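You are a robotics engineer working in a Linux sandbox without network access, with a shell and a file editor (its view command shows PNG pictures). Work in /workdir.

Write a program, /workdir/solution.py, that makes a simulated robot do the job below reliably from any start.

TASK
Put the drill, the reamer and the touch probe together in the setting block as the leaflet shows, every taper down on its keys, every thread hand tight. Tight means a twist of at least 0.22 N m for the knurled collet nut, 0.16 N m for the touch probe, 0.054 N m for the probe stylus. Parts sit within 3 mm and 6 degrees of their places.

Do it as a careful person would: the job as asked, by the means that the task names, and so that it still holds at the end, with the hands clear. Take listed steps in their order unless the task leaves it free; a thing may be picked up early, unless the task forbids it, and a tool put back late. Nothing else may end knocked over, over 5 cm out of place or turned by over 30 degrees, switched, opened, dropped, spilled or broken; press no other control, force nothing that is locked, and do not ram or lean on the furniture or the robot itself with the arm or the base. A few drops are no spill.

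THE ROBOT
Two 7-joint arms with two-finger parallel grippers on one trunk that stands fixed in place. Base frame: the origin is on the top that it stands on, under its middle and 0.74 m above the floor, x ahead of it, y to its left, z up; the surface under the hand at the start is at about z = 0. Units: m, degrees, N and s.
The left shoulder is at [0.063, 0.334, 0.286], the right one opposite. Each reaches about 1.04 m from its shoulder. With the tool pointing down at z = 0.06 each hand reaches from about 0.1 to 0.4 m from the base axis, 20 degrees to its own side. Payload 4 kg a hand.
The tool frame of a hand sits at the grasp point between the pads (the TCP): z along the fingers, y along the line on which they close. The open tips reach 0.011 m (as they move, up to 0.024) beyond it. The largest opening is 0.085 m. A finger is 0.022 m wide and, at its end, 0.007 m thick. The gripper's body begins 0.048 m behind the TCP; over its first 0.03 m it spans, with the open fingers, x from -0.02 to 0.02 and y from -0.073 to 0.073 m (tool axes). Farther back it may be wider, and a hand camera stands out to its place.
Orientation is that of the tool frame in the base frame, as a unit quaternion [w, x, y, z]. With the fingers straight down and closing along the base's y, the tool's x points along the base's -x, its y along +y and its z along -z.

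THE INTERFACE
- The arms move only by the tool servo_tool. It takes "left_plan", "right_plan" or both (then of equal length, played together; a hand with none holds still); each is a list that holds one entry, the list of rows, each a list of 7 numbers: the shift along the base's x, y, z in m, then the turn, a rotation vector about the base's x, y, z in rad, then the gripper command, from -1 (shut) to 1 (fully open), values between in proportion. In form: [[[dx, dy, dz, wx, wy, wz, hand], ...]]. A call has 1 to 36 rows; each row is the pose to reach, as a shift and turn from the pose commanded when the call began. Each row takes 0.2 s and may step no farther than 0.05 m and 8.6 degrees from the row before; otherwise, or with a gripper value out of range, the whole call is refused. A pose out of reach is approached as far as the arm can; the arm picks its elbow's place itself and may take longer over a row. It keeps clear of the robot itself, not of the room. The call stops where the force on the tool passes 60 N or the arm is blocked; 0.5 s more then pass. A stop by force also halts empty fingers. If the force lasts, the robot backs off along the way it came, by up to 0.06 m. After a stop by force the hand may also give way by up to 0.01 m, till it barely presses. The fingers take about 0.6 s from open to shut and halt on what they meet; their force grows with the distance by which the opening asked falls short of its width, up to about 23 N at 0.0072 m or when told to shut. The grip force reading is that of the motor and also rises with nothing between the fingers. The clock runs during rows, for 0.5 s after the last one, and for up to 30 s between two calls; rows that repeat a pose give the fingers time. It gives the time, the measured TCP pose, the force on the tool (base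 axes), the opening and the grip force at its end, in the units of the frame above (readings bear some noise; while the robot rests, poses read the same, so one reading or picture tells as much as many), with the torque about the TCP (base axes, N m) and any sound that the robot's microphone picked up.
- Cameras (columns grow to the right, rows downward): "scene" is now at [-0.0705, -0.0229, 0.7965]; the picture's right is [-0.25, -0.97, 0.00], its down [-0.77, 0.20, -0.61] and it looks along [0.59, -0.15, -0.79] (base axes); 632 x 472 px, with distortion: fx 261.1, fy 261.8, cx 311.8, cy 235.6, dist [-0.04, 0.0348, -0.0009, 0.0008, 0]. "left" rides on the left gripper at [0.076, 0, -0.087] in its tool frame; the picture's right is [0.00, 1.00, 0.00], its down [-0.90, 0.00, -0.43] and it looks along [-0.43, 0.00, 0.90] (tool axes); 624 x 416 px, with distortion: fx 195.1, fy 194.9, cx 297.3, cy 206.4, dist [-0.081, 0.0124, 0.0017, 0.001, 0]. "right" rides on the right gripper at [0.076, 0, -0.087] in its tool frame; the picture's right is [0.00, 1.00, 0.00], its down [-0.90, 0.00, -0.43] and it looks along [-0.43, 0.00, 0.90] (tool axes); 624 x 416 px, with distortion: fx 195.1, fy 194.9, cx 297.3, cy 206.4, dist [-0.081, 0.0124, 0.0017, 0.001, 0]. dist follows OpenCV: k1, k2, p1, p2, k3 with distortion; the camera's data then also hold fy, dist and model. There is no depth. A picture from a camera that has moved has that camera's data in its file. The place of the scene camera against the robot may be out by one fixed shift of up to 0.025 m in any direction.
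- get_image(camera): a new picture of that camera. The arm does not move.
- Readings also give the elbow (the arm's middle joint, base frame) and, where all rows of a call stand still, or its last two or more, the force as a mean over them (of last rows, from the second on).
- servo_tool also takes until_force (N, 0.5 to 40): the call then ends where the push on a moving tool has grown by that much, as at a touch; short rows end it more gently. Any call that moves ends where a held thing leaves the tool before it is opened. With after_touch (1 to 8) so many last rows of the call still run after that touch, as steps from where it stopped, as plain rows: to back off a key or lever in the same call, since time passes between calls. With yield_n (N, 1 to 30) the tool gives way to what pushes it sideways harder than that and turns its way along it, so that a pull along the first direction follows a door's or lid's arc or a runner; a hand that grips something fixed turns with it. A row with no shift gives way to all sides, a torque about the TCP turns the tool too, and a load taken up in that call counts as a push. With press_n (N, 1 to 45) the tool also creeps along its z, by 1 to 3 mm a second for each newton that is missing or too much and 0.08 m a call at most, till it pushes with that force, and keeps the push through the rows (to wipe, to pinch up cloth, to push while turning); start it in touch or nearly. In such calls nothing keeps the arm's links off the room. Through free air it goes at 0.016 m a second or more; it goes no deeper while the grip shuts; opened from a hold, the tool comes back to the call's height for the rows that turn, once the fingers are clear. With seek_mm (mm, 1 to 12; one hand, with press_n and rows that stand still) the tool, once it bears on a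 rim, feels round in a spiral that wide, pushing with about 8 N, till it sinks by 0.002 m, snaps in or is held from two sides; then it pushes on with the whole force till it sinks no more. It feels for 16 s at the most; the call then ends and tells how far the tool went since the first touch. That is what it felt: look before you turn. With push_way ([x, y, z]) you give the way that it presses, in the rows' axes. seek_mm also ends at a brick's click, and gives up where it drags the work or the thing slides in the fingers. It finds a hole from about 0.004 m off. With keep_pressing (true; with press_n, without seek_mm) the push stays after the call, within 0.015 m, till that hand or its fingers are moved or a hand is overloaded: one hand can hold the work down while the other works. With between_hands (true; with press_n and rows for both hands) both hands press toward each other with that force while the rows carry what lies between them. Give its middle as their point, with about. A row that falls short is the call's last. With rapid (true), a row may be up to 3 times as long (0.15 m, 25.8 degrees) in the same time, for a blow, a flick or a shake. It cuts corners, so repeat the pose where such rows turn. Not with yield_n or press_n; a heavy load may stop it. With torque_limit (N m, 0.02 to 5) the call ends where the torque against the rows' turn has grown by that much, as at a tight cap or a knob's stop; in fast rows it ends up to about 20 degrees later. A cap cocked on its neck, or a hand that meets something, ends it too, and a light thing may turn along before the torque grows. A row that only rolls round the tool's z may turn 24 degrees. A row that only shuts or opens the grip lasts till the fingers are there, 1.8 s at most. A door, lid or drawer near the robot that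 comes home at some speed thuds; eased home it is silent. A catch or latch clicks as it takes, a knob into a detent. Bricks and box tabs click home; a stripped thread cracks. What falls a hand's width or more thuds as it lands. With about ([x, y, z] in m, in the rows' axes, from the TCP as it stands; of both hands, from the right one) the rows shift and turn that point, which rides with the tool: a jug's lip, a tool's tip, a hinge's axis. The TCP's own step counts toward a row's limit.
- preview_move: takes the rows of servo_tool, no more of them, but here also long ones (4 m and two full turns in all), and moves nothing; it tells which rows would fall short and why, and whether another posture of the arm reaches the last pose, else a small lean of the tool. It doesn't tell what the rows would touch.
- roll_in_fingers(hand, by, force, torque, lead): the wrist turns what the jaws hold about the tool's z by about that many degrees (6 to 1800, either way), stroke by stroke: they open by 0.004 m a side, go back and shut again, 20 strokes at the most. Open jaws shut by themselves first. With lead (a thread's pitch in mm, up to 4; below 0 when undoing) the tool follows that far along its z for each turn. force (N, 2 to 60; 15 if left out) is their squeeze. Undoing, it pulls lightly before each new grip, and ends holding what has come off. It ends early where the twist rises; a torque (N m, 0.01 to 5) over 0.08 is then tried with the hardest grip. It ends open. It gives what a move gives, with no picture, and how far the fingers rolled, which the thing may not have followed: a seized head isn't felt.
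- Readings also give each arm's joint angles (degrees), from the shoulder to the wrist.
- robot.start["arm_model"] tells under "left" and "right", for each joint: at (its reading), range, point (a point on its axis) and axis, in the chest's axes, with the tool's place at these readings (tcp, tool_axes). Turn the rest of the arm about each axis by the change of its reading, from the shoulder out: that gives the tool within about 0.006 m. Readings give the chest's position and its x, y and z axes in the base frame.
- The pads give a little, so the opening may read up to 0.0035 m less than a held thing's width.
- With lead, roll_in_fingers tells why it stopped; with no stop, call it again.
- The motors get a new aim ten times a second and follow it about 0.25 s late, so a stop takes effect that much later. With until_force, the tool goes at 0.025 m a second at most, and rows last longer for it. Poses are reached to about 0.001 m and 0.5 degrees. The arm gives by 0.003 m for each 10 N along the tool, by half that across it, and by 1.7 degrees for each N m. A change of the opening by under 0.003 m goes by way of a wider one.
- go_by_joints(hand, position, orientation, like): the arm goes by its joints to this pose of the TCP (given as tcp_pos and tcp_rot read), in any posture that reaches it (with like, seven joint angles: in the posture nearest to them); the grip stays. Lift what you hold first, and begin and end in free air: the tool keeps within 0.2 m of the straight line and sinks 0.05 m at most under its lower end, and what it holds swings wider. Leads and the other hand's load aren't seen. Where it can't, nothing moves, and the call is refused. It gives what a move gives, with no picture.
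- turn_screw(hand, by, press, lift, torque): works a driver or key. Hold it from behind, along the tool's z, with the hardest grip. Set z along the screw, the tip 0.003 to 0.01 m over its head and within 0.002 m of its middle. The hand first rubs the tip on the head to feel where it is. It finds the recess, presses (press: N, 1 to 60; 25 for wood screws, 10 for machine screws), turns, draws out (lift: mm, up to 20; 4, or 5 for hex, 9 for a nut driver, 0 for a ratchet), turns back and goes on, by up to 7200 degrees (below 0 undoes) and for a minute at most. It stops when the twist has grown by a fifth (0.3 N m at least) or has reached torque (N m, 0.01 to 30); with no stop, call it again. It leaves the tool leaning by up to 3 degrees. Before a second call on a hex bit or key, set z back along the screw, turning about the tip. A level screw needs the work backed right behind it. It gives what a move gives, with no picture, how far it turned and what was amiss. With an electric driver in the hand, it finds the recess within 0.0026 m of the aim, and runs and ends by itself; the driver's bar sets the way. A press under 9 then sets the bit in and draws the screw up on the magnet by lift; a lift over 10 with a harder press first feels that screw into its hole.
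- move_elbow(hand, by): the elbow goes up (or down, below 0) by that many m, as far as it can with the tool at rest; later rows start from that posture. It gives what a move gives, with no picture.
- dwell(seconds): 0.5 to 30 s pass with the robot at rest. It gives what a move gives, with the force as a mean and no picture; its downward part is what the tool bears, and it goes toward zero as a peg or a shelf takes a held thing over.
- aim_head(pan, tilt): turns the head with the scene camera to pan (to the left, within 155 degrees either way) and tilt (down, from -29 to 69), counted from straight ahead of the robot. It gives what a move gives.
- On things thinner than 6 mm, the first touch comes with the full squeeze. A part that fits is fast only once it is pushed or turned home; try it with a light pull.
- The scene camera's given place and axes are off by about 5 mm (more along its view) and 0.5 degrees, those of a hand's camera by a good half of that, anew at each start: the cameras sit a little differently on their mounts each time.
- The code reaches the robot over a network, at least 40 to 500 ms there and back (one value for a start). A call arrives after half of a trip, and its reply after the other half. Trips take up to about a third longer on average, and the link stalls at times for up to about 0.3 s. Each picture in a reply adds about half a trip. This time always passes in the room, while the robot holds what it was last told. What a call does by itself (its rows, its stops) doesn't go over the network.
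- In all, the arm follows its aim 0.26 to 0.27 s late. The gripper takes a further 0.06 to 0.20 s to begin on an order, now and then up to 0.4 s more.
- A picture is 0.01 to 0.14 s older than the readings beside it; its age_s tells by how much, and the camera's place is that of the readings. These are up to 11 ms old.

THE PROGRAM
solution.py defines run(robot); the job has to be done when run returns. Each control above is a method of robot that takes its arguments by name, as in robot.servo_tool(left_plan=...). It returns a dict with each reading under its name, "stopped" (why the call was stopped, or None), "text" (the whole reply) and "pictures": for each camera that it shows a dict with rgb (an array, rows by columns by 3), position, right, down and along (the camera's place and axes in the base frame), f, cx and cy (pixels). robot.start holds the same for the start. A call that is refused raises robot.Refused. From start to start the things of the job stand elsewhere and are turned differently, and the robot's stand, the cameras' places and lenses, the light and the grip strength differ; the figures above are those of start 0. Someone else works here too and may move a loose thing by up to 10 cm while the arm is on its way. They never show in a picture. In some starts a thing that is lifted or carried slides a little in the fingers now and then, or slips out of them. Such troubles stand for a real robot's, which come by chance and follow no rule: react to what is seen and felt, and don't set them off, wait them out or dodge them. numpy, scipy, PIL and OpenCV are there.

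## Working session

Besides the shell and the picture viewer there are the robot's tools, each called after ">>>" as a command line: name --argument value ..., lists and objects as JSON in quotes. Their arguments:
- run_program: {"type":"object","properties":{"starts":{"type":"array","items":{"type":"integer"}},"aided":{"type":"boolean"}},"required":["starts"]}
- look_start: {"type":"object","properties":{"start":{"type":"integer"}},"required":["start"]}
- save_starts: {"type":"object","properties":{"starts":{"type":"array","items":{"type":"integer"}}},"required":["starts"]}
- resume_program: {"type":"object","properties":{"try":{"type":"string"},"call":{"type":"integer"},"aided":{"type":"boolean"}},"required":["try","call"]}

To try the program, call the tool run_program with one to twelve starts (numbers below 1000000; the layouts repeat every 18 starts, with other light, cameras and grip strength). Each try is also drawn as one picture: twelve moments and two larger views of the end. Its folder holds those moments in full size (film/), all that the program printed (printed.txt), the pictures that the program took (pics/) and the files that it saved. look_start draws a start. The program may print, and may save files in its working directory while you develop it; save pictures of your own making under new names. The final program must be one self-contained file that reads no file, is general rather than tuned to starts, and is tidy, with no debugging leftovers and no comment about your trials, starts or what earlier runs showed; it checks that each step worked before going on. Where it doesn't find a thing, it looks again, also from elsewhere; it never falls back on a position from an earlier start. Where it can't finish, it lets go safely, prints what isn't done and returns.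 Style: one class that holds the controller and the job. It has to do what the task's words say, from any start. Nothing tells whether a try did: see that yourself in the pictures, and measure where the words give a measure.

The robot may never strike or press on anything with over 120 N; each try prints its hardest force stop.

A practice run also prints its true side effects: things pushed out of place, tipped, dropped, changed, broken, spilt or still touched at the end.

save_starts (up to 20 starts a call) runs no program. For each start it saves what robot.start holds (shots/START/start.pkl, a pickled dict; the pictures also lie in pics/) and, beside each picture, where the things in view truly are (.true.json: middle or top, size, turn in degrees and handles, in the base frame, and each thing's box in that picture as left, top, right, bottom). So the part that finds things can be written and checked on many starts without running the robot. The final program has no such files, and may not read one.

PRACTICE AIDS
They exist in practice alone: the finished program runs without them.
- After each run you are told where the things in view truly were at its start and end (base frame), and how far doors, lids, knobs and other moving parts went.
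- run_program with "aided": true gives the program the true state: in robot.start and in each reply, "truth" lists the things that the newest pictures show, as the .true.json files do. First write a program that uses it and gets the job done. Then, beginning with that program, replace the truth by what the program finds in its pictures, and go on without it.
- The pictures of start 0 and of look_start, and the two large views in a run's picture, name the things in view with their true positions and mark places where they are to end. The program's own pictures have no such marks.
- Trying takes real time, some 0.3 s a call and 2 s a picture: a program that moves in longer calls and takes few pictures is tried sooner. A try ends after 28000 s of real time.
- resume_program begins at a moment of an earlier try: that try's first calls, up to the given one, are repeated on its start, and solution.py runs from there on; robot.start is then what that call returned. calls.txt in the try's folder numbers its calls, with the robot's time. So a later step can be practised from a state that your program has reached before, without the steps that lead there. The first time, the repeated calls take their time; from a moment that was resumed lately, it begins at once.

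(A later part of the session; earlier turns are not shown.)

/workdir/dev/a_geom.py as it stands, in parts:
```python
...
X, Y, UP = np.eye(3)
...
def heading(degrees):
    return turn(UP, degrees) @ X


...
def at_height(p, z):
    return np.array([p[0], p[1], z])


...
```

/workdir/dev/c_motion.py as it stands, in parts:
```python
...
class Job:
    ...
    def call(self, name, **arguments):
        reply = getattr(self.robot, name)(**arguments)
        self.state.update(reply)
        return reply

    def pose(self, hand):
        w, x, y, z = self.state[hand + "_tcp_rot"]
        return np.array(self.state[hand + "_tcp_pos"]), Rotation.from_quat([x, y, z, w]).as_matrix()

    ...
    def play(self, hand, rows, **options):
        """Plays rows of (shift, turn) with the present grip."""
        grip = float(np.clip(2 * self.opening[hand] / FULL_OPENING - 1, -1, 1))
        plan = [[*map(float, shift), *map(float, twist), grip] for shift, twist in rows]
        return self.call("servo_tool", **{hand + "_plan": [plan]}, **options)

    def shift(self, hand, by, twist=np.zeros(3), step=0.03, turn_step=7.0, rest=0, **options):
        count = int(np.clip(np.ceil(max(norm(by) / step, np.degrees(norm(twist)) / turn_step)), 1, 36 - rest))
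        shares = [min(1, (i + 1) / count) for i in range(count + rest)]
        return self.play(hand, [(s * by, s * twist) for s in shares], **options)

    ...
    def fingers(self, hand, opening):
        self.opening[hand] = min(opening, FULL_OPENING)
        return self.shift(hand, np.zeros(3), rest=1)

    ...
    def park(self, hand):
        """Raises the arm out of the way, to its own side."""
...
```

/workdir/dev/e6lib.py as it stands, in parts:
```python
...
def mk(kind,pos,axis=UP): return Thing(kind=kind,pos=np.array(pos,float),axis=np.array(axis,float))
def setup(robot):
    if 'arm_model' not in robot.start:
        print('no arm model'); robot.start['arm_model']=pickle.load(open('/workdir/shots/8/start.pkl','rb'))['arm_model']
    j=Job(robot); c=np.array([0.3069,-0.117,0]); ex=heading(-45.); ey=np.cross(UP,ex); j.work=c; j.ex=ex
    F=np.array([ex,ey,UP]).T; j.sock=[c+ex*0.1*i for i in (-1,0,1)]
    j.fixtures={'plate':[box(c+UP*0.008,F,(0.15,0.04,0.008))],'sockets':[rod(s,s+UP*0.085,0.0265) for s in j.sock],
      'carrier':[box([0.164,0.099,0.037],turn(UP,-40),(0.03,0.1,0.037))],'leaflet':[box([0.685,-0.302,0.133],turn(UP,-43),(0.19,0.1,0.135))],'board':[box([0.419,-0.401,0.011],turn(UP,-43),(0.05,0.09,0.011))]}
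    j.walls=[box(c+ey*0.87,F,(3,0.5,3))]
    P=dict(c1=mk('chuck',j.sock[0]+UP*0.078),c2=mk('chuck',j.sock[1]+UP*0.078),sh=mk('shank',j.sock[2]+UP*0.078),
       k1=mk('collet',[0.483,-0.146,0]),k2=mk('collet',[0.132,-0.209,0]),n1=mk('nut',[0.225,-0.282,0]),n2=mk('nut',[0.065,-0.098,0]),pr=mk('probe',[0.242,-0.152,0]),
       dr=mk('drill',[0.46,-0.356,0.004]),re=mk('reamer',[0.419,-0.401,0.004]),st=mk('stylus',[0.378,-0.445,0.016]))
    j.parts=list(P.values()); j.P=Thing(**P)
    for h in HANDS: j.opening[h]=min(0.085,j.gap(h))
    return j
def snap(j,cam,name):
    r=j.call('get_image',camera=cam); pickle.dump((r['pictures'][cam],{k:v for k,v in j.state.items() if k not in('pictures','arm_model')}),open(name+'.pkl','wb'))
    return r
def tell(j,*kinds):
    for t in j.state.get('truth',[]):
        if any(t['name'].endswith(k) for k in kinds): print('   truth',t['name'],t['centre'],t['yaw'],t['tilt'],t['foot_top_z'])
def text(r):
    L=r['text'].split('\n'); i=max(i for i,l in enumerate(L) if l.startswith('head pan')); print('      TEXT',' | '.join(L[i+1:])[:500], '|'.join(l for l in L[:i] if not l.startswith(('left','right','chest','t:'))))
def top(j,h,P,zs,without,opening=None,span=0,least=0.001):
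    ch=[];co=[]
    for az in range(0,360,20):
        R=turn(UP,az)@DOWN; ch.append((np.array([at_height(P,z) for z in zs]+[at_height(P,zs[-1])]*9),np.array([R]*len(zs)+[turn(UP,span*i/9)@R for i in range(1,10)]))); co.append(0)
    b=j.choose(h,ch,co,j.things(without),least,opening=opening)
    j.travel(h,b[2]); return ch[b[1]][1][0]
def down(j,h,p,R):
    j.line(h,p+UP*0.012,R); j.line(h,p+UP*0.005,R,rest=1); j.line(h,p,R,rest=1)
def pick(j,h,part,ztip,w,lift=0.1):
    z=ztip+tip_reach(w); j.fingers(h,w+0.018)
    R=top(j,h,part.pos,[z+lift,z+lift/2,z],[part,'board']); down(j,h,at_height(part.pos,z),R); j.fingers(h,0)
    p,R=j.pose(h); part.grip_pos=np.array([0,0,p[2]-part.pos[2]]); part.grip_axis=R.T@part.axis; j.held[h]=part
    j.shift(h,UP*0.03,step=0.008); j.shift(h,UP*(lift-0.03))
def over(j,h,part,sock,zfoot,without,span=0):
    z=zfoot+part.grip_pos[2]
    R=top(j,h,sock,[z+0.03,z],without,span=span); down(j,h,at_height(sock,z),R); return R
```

```bash
cd /workdir/dev; cat > e6.py <<'EOF'
def collet(j,h,col,s):
    pick(j,h,col,0.024,0.025,0.17); snap(j,h,'c')
    R=over(j,h,col,s,0.138,[]); snap(j,h,'d'); tell(j,'collet')
    r=j.shift(h,-UP*0.04,step=0.003,until_force=4); snap(j,h,'e'); tell(j,'collet')
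    j.fingers(h,0.04); j.held[h]=None; col.pos=at_height(s,0.105); j.shift(h,UP*0.04); snap(j,h,'f'); tell(j,'collet')
def tool(j,h,t,s,ztip):
    pick(j,h,t,ztip,0.01,0.17); snap(j,h,'g'); tell(j,t.kind)
    R=over(j,h,t,s,0.148,[]); snap(j,h,'h'+t.kind); tell(j,t.kind)
    r=j.shift(h,-UP*0.06,step=0.003,until_force=4); snap(j,h,'i'); tell(j,t.kind,'collet')
    r=j.play(h,[(np.zeros(3),np.zeros(3))]*8,press_n=10,seek_mm=4); text(r); snap(j,h,'j'); tell(j,t.kind,'collet')
    j.fingers(h,0.03); j.held[h]=None; t.pos=at_height(s,0.1); j.shift(h,UP*0.06); snap(j,h,'k'+t.kind); tell(j,t.kind,'collet')
def run(robot):
    j=setup(robot); P=j.P; h='right'
    j.fingers(h,0.052); R=top(j,h,j.sock[1],[0.2,0.17,0.14],[P.c2],0.052,40); down(j,h,at_height(j.sock[1],0.139),R); j.fingers(h,0)
    r=j.shift(h,np.zeros(3),UP*np.radians(40),turn_step=3,press_n=6,torque_limit=0.15); text(r); snap(j,h,'a'); tell(j,'chuck')
    j.fingers(h,0.052); snap(j,h,'b'); tell(j,'chuck'); j.shift(h,UP*0.06)
    collet(j,h,P.k1,j.sock[0]); tool(j,h,P.dr,j.sock[0],0.068)
EOF
cat a_geom.py b_parts.py c_motion.py dbg.py e6lib.py e6.py > ../solution.py; python3 fake.py 8 | tail -3
```

```text
   #53 t78.4 r 2r [0.0,0.0,0.0] 0d  -> [236.2,-46.3,176.0] F[0.3,-0.4,0.3] Mz0.0 o30.0 
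   #54 t79.6 r 2r [0.0,0.0,60.0] 0d  -> [236.2,-46.3,236.0] F[0.3,-0.4,0.3] Mz0.0 o30.0 
cpu 0.7558035850524902
```

>>> resume_program --try "009_start8" --call 132 --aided true

```text
start 8: the program crashed; ended at 281 s after 24 calls; force stops 0; side effects: tl collet is still touched; picture: runs/010_start8/film.png
truly, at the start (base frame, m): collet chuck middle [0.368, -0.029, 0.023], turned 119.0 degrees; collet middle [0.483, -0.146, 0.017], turned -106.0 degrees; collet chuck middle [0.306, 0.095, 0.023], turned 138.0 degrees; collet middle [0.132, -0.209, 0.017], turned 85.0 degrees; twist drill middle [0.46, -0.356, 0.049], turned -43.0 degrees; reamer middle [0.419, -0.401, 0.042], turned -43.0 degrees; probe shank middle [0.123, 0.211, 0.019], turned 14.0 degrees; knurled collet nut middle [0.225, -0.282, 0.014], turned -156.0 degrees; knurled collet nut middle [0.065, -0.098, 0.014], turned -43.0 degrees; touch probe middle [0.242, -0.152, 0.021], turned -135.0 degrees; probe stylus middle [0.378, -0.445, 0.043], turned -43.0 degrees; tool board middle [0.419, -0.401, 0.011], turned -43.0 degrees; leaflet middle [0.685, -0.302, 0.133], turned -43.0 degrees
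truly, at the end (base frame, m): collet chuck middle [0.307, -0.117, 0.073], turned 135.0 degrees; collet middle [0.482, -0.143, 0.187], turned -106.0 degrees; collet chuck middle [0.236, -0.046, 0.073], turned 134.0 degrees; collet middle [0.132, -0.209, 0.017], turned 85.0 degrees; twist drill middle [0.46, -0.356, 0.049], turned -43.0 degrees; reamer middle [0.419, -0.401, 0.042], turned -43.0 degrees; probe shank middle [0.123, 0.211, 0.019], turned 14.0 degrees; knurled collet nut middle [0.225, -0.282, 0.014], turned -156.0 degrees; knurled collet nut middle [0.065, -0.098, 0.014], turned -43.0 degrees; touch probe middle [0.242, -0.152, 0.021], turned -135.0 degrees; probe stylus middle [0.378, -0.445, 0.043], turned -43.0 degrees; taper carrier middle [0.164, 0.099, 0.037], turned -40.0 degrees; leaflet middle [0.694, -0.303, 0.133], turned -44.0 degrees; tool board middle [0.419, -0.401, 0.011], turned -43.0 degrees
pped in row 3 (right hand): the torque grew by the amount asked; the commanded pose is now the measured one','stopped in row 3 (right hand)': 'the torque grew by the amount asked; the commanded pose is now the measured one'}
      TEXT stopped in row 3 (right hand): the torque grew by the amount asked; the commanded pose is now the measured one 
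   truth collet chuck [0.307, -0.117, 0.073] 135.0 0 [0.014, 0.132]
   truth collet chuck [0.236, -0.046, 0.073] 134.0 0 [0.014, 0.132]
   #11 t254.8 r 2r [0.0,0.0,0.0] 0d  -> [307.3,-116.9,137.8] F[0.0,0.0,-0.4] Mz0.0 o51.4 
   truth collet chuck [0.307, -0.117, 0.073] 135.0 0 [0.014, 0.132]
   truth collet chuck [0.236, -0.046, 0.073] 134.0 0 [0.014, 0.132]
   #13 t256.4 r 2r [0.0,0.0,60.0] 0d  -> [307.9,-116.7,196.5] F[0.1,-0.9,0.0] Mz-0.02 o51.4 
   #14 t257.8 r 2r [0.0,0.0,0.0] 0d  -> [308.3,-116.6,197.0] F[-0.1,-0.8,0.0] Mz-0.02 o43.0 
   #15 t262.4 r go_by_joints  -> [512.1,-210.4,388.2] F[-0.3,-1.0,0.8] Mz0.01 o43.0 
   #16 t266.2 r 15r [-334.5,26.5,-200.0] 70d  -> [176.3,-183.7,188.3] F[-0.5,-0.4,-0.9] Mz0.0 o43.0 
   #17 t271.2 r go_by_joints  -> [483.0,-145.9,218.0] F[-0.4,0.4,-0.6] Mz0.0 o43.0 
   #18 t273.2 r 6r [0.0,-0.1,-158.0] 0d  -> [484.8,-146.7,57.5] F[0.7,1.2,-0.3] Mz0.0 o43.0 
   #19 t274.4 r 2r [-1.8,0.7,-4.5] 0d  -> [482.5,-145.2,54.8] F[0.0,-0.6,-0.2] Mz0.0 o43.0 
   #20 t275.6 r 2r [0.5,-0.8,-6.8] 1d  -> [482.2,-146.5,48.1] F[-0.6,-1.5,-0.5] Mz-0.01 o43.0 
   #21 t277.2 r 2r [0.0,0.0,0.0] 0d  -> [482.1,-146.6,48.0] F[-0.1,-0.5,-0.1] Mz-0.03 o23.6 
   #22 t278.8 r 4r [0.0,0.0,30.0] 0d  -> [480.7,-146.7,78.3] F[0.3,-0.6,-1.3] Mz0.02 o23.6 
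   #23 t280.6 r 5r [0.0,0.0,140.0] 0d  -> [480.9,-143.0,218.5] F[0.3,-0.5,-1.0] Mz-0.01 o23.6 
Traceback (most recent call last):
  File "solution.py", line 610, in run
    collet(j,h,P.k1,j.sock[0]); tool(j,h,P.dr,j.sock[0],0.068)
    ~~~~~~^^^^^^^^^^^^^^^^^^^^
  File "solution.py", line 596, in collet
    R=over(j,h,col,s,0.138,[]); snap(j,h,'d'); tell(j,'collet')
  File "solution.py", line 593, in over
    R=top(j,h,sock,[z+0.03,z],without,span=span); down(j,h,at_height(sock,z),R); return R
  File "solution.py", line 583, in top
    j.travel(h,b[2]); return ch[b[1]][1][0]
               ~^^^
TypeError: 'NoneType' object is not subscriptable
```

```bash
cd /workdir; ls runs/010_start8 runs/010_start8/film; tail -3 runs/010_start8/calls.txt; head -12 runs/010_start8/printed.txt | cut -c1-220
```

```text
runs/010_start8:
a.pkl
b.pkl
c.pkl
calls.txt
film
film.png
pics
printed.txt
solution.py

runs/010_start8/film:
00_0s.png
01_19s.png
02_39s.png
03_59s.png
04_77s.png
05_98s.png
06_112s.png
07_136s.png
08_170s.png
09_202s.png
10_244s.png
11_281s.png
154 278.8 s servo_tool
155 280.6 s servo_tool
156 280.8 s get_image
   #1 t233.1 r 2r [0.0,0.0,0.0] 0d  -> [377.3,-193.6,155.4] F[-0.1,0.0,-0.2] Mz0.01 o51.8 
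   #2 t236.4 r 11r [-18.4,-223.8,110.4] 66d  -> [358.9,-417.8,266.0] F[-0.2,-0.2,0.5] Mz-0.04 o51.8 
   #3 t244.2 r go_by_joints  -> [362.0,-254.5,261.6] F[-0.1,0.4,0.7] Mz0.01 o51.8 
   #4 t246.4 r 7r [-55.1,137.5,-61.6] 7d  -> [308.0,-118.1,201.2] F[0.3,-0.1,-0.4] Mz0.04 o51.8 
   #5 t247.6 r 2r [-1.1,1.1,-50.2] 0d  -> [305.2,-117.7,149.7] F[0.7,-0.3,-0.2] Mz-0.01 o51.8 
   #6 t248.8 r 2r [1.7,0.7,-5.7] 0d  -> [307.0,-117.3,144.7] F[-0.5,-0.5,0.5] Mz0.02 o51.8 
   #7 t250.0 r 2r [-0.1,0.3,-5.7] 1d  -> [307.1,-116.2,139.1] F[0.0,0.2,1.2] Mz0.02 o51.8 
   #8 t251.6 r 2r [0.0,0.0,0.0] 0d  -> [307.2,-116.5,138.2] F[-0.2,0.0,-0.5] Mz-0.01 o31.1 
   #9 t252.9 r 14r [0.0,0.0,0.0] 40d {'press_n': 6,'torque_limit': 0.15} -> [307.3,-117.0,137.9] F[-0.9,-1.0,0.2] Mz-0.04 o31.5 {'stopped': 'stopped in row 3 (right hand): the torque grew by the amount asked; the command
      TEXT stopped in row 3 (right hand): the torque grew by the amount asked; the commanded pose is now the measured one 
   truth collet chuck [0.307, -0.117, 0.073] 135.0 0 [0.014, 0.132]
   truth collet chuck [0.236, -0.046, 0.073] 134.0 0 [0.014, 0.132]
```

View /workdir/runs/010_start8/film.png

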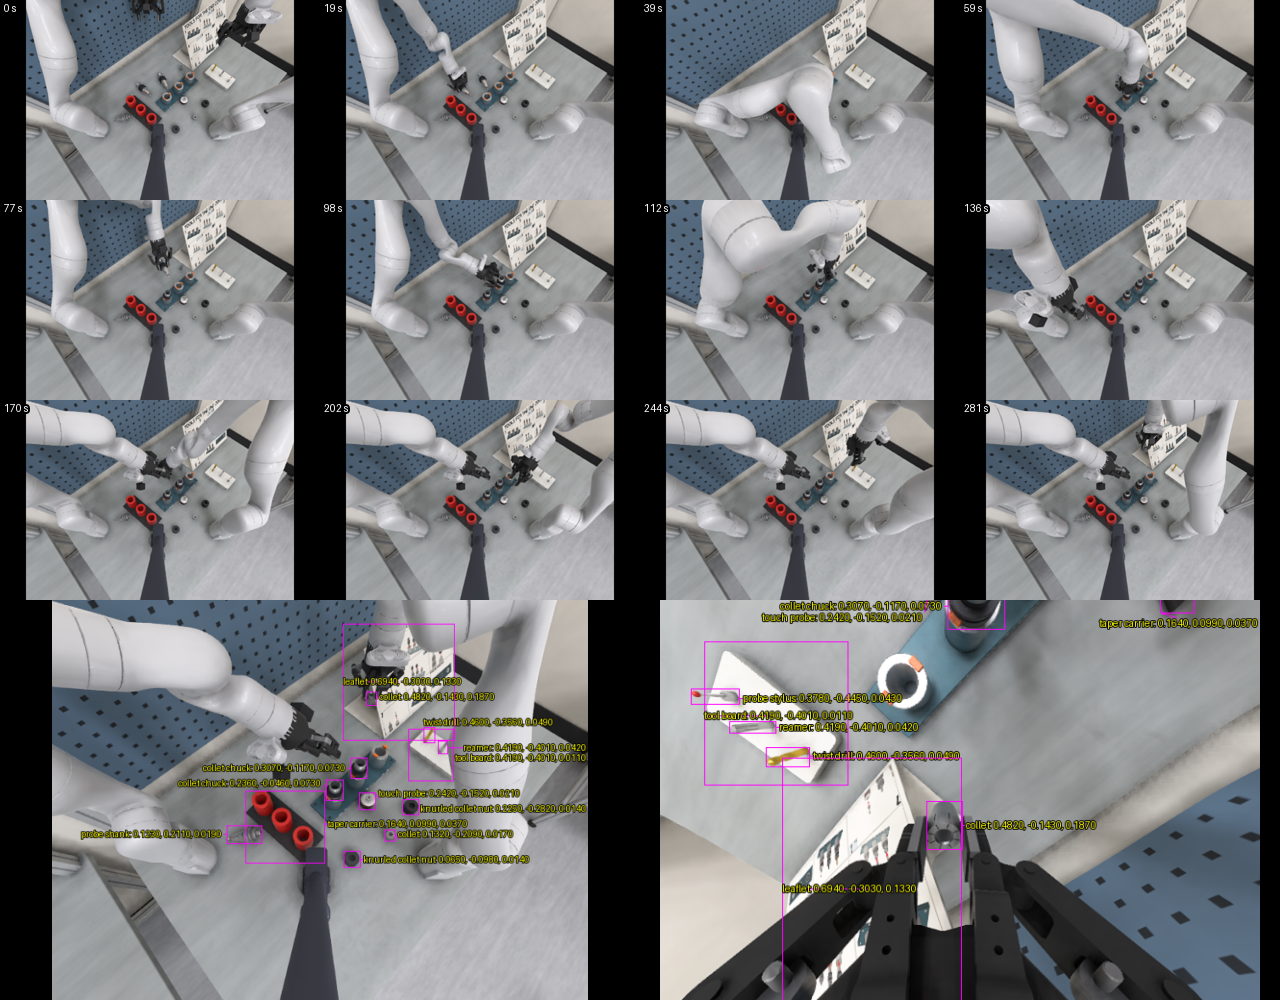

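```bash
cd /workdir/dev; python3 - <<'EOF'
s=open('e6lib.py').read()
s=s.replace("R=top(j,h,sock,[z+0.03,z],without,span=span)","R=top(j,h,sock,[z+0.05,z+0.02],without,span=span)")
s=s.replace("sh=mk('shank',j.sock[2]+UP*0.078)","sh=mk('shank',np.array([0.123,0.211,0.019])+AX*0.009,AX)")
s=s.replace("def setup(","AX=heading(-83.5)*np.cos(0.27)+UP*np.sin(0.27)\ndef setup(")
open('e6lib.py','w').write(s)
s=open('e6.py').read()
s=s.replace("h='right'\n","h='right'; print(j.pose('left')[0]); j.shift('left',UP*0.15); j.park('left')\n")
s+='''    j.park(h); h='left'
    pick(j,h,P.n1,0.005,0.043,0.17); snap(j,h,'n0'); tell(j,'nut')
    R=over(j,h,P.n1,j.sock[0],0.2,[]); snap(j,h,'n1'); tell(j,'nut','drill')
    j.shift(h,-UP*0.05,step=0.005,until_force=4); snap(j,h,'n2'); tell(j,'nut','drill')
    j.shift(h,-UP*0.04,step=0.003,until_force=4); snap(j,h,'n3'); tell(j,'nut','drill')
    r=j.play(h,[(np.zeros(3),np.zeros(3))]*8,press_n=6,seek_mm=3); text(r); snap(j,h,'n4'); tell(j,'nut','drill')
    for i in range(4):
        r=j.call('roll_in_fingers',hand=h,by=360,lead=1.5,torque=0.3); text(r); snap(j,h,'n5'); tell(j,'nut','drill')
'''
open('e6.py','w').write(s)
EOF
cat a_geom.py b_parts.py c_motion.py dbg.py e6lib.py e6.py > ../solution.py; python3 fake.py 8 | tail -3
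```

```text
   #90 t144.9 l roll_in_fingers {'by': 360,'lead': 1.5,'torque': 0.3} -> [236.2,-46.3,137.6] F[-0.4,-0.2,0.6] Mz0.01 o40.0 
      TEXT  
cpu 2.4587788581848145
```

>>> resume_program --try "009_start8" --call 132 --aided true

```text
start 8: the program crashed; ended at 241 s after 2 calls; force stops 0; side effects: none; picture: runs/011_start8/film.png
truly, at the start (base frame, m): collet chuck middle [0.368, -0.029, 0.023], turned 119.0 degrees; collet middle [0.483, -0.146, 0.017], turned -106.0 degrees; collet chuck middle [0.306, 0.095, 0.023], turned 138.0 degrees; collet middle [0.132, -0.209, 0.017], turned 85.0 degrees; twist drill middle [0.46, -0.356, 0.049], turned -43.0 degrees; reamer middle [0.419, -0.401, 0.042], turned -43.0 degrees; probe shank middle [0.123, 0.211, 0.019], turned 14.0 degrees; knurled collet nut middle [0.225, -0.282, 0.014], turned -156.0 degrees; knurled collet nut middle [0.065, -0.098, 0.014], turned -43.0 degrees; touch probe middle [0.242, -0.152, 0.021], turned -135.0 degrees; probe stylus middle [0.378, -0.445, 0.043], turned -43.0 degrees; tool board middle [0.419, -0.401, 0.011], turned -43.0 degrees; leaflet middle [0.685, -0.302, 0.133], turned -43.0 degrees
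truly, at the end (base frame, m): collet chuck middle [0.307, -0.116, 0.073], turned 134.0 degrees; collet middle [0.483, -0.146, 0.017], turned -106.0 degrees; collet chuck middle [0.236, -0.046, 0.073], turned 134.0 degrees; collet middle [0.132, -0.209, 0.017], turned 85.0 degrees; twist drill middle [0.46, -0.356, 0.049], turned -43.0 degrees; reamer middle [0.419, -0.401, 0.042], turned -43.0 degrees; probe shank middle [0.123, 0.211, 0.019], turned 14.0 degrees; knurled collet nut middle [0.225, -0.282, 0.014], turned -156.0 degrees; knurled collet nut middle [0.065, -0.098, 0.014], turned -43.0 degrees; touch probe middle [0.242, -0.152, 0.021], turned -135.0 degrees; probe stylus middle [0.378, -0.445, 0.043], turned -43.0 degrees; tool board middle [0.419, -0.401, 0.011], turned -43.0 degrees; leaflet middle [0.685, -0.302, 0.133], turned -43.0 degrees; taper carrier middle [0.164, 0.099, 0.037], turned -40.0 degrees
[ 0.2506 -0.0112  0.2659]
   #1 t233.2 l 5r [0.0,0.0,150.0] 0d  -> [254.2,-9.8,416.5] F[0.1,0.3,-0.8] Mz0.03 o51.6 
   #2 t240.5 l go_by_joints  -> [338.6,181.0,549.6] F[-0.1,0.3,0.1] Mz0.0 o51.6 {'stopped': 'stopped (left hand): the arm was blocked; the commanded pose is now the measured one','the left wrist leant on something,up to 28 N': '','stops so far': 1,'stopped (left hand)': 'the arm was blocked; the commanded pose is now the measured one'}
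Traceback (most recent call last):
  File "solution.py", line 607, in run
    j=setup(robot); P=j.P; h='right'; print(j.pose('left')[0]); j.shift('left',UP*0.15); j.park('left')
                                                                                         ~~~~~~^^^^^^^^
  File "solution.py", line 532, in park
    self.travel(hand, best[2])
    ~~~~~~~~~~~^^^^^^^^^^^^^^^
  File "solution.py", line 520, in travel
    self.run_joints(hand, posture)
    ~~~~~~~~~~~~~~~^^^^^^^^^^^^^^^
  File "solution.py", line 516, in run_joints
    raise Setback(f"the {hand} arm was stopped: {self.state['stopped']}")
<run_path>.Setback: the left arm was stopped: stopped (left hand): the arm was blocked; the commanded pose is now the measured one
```

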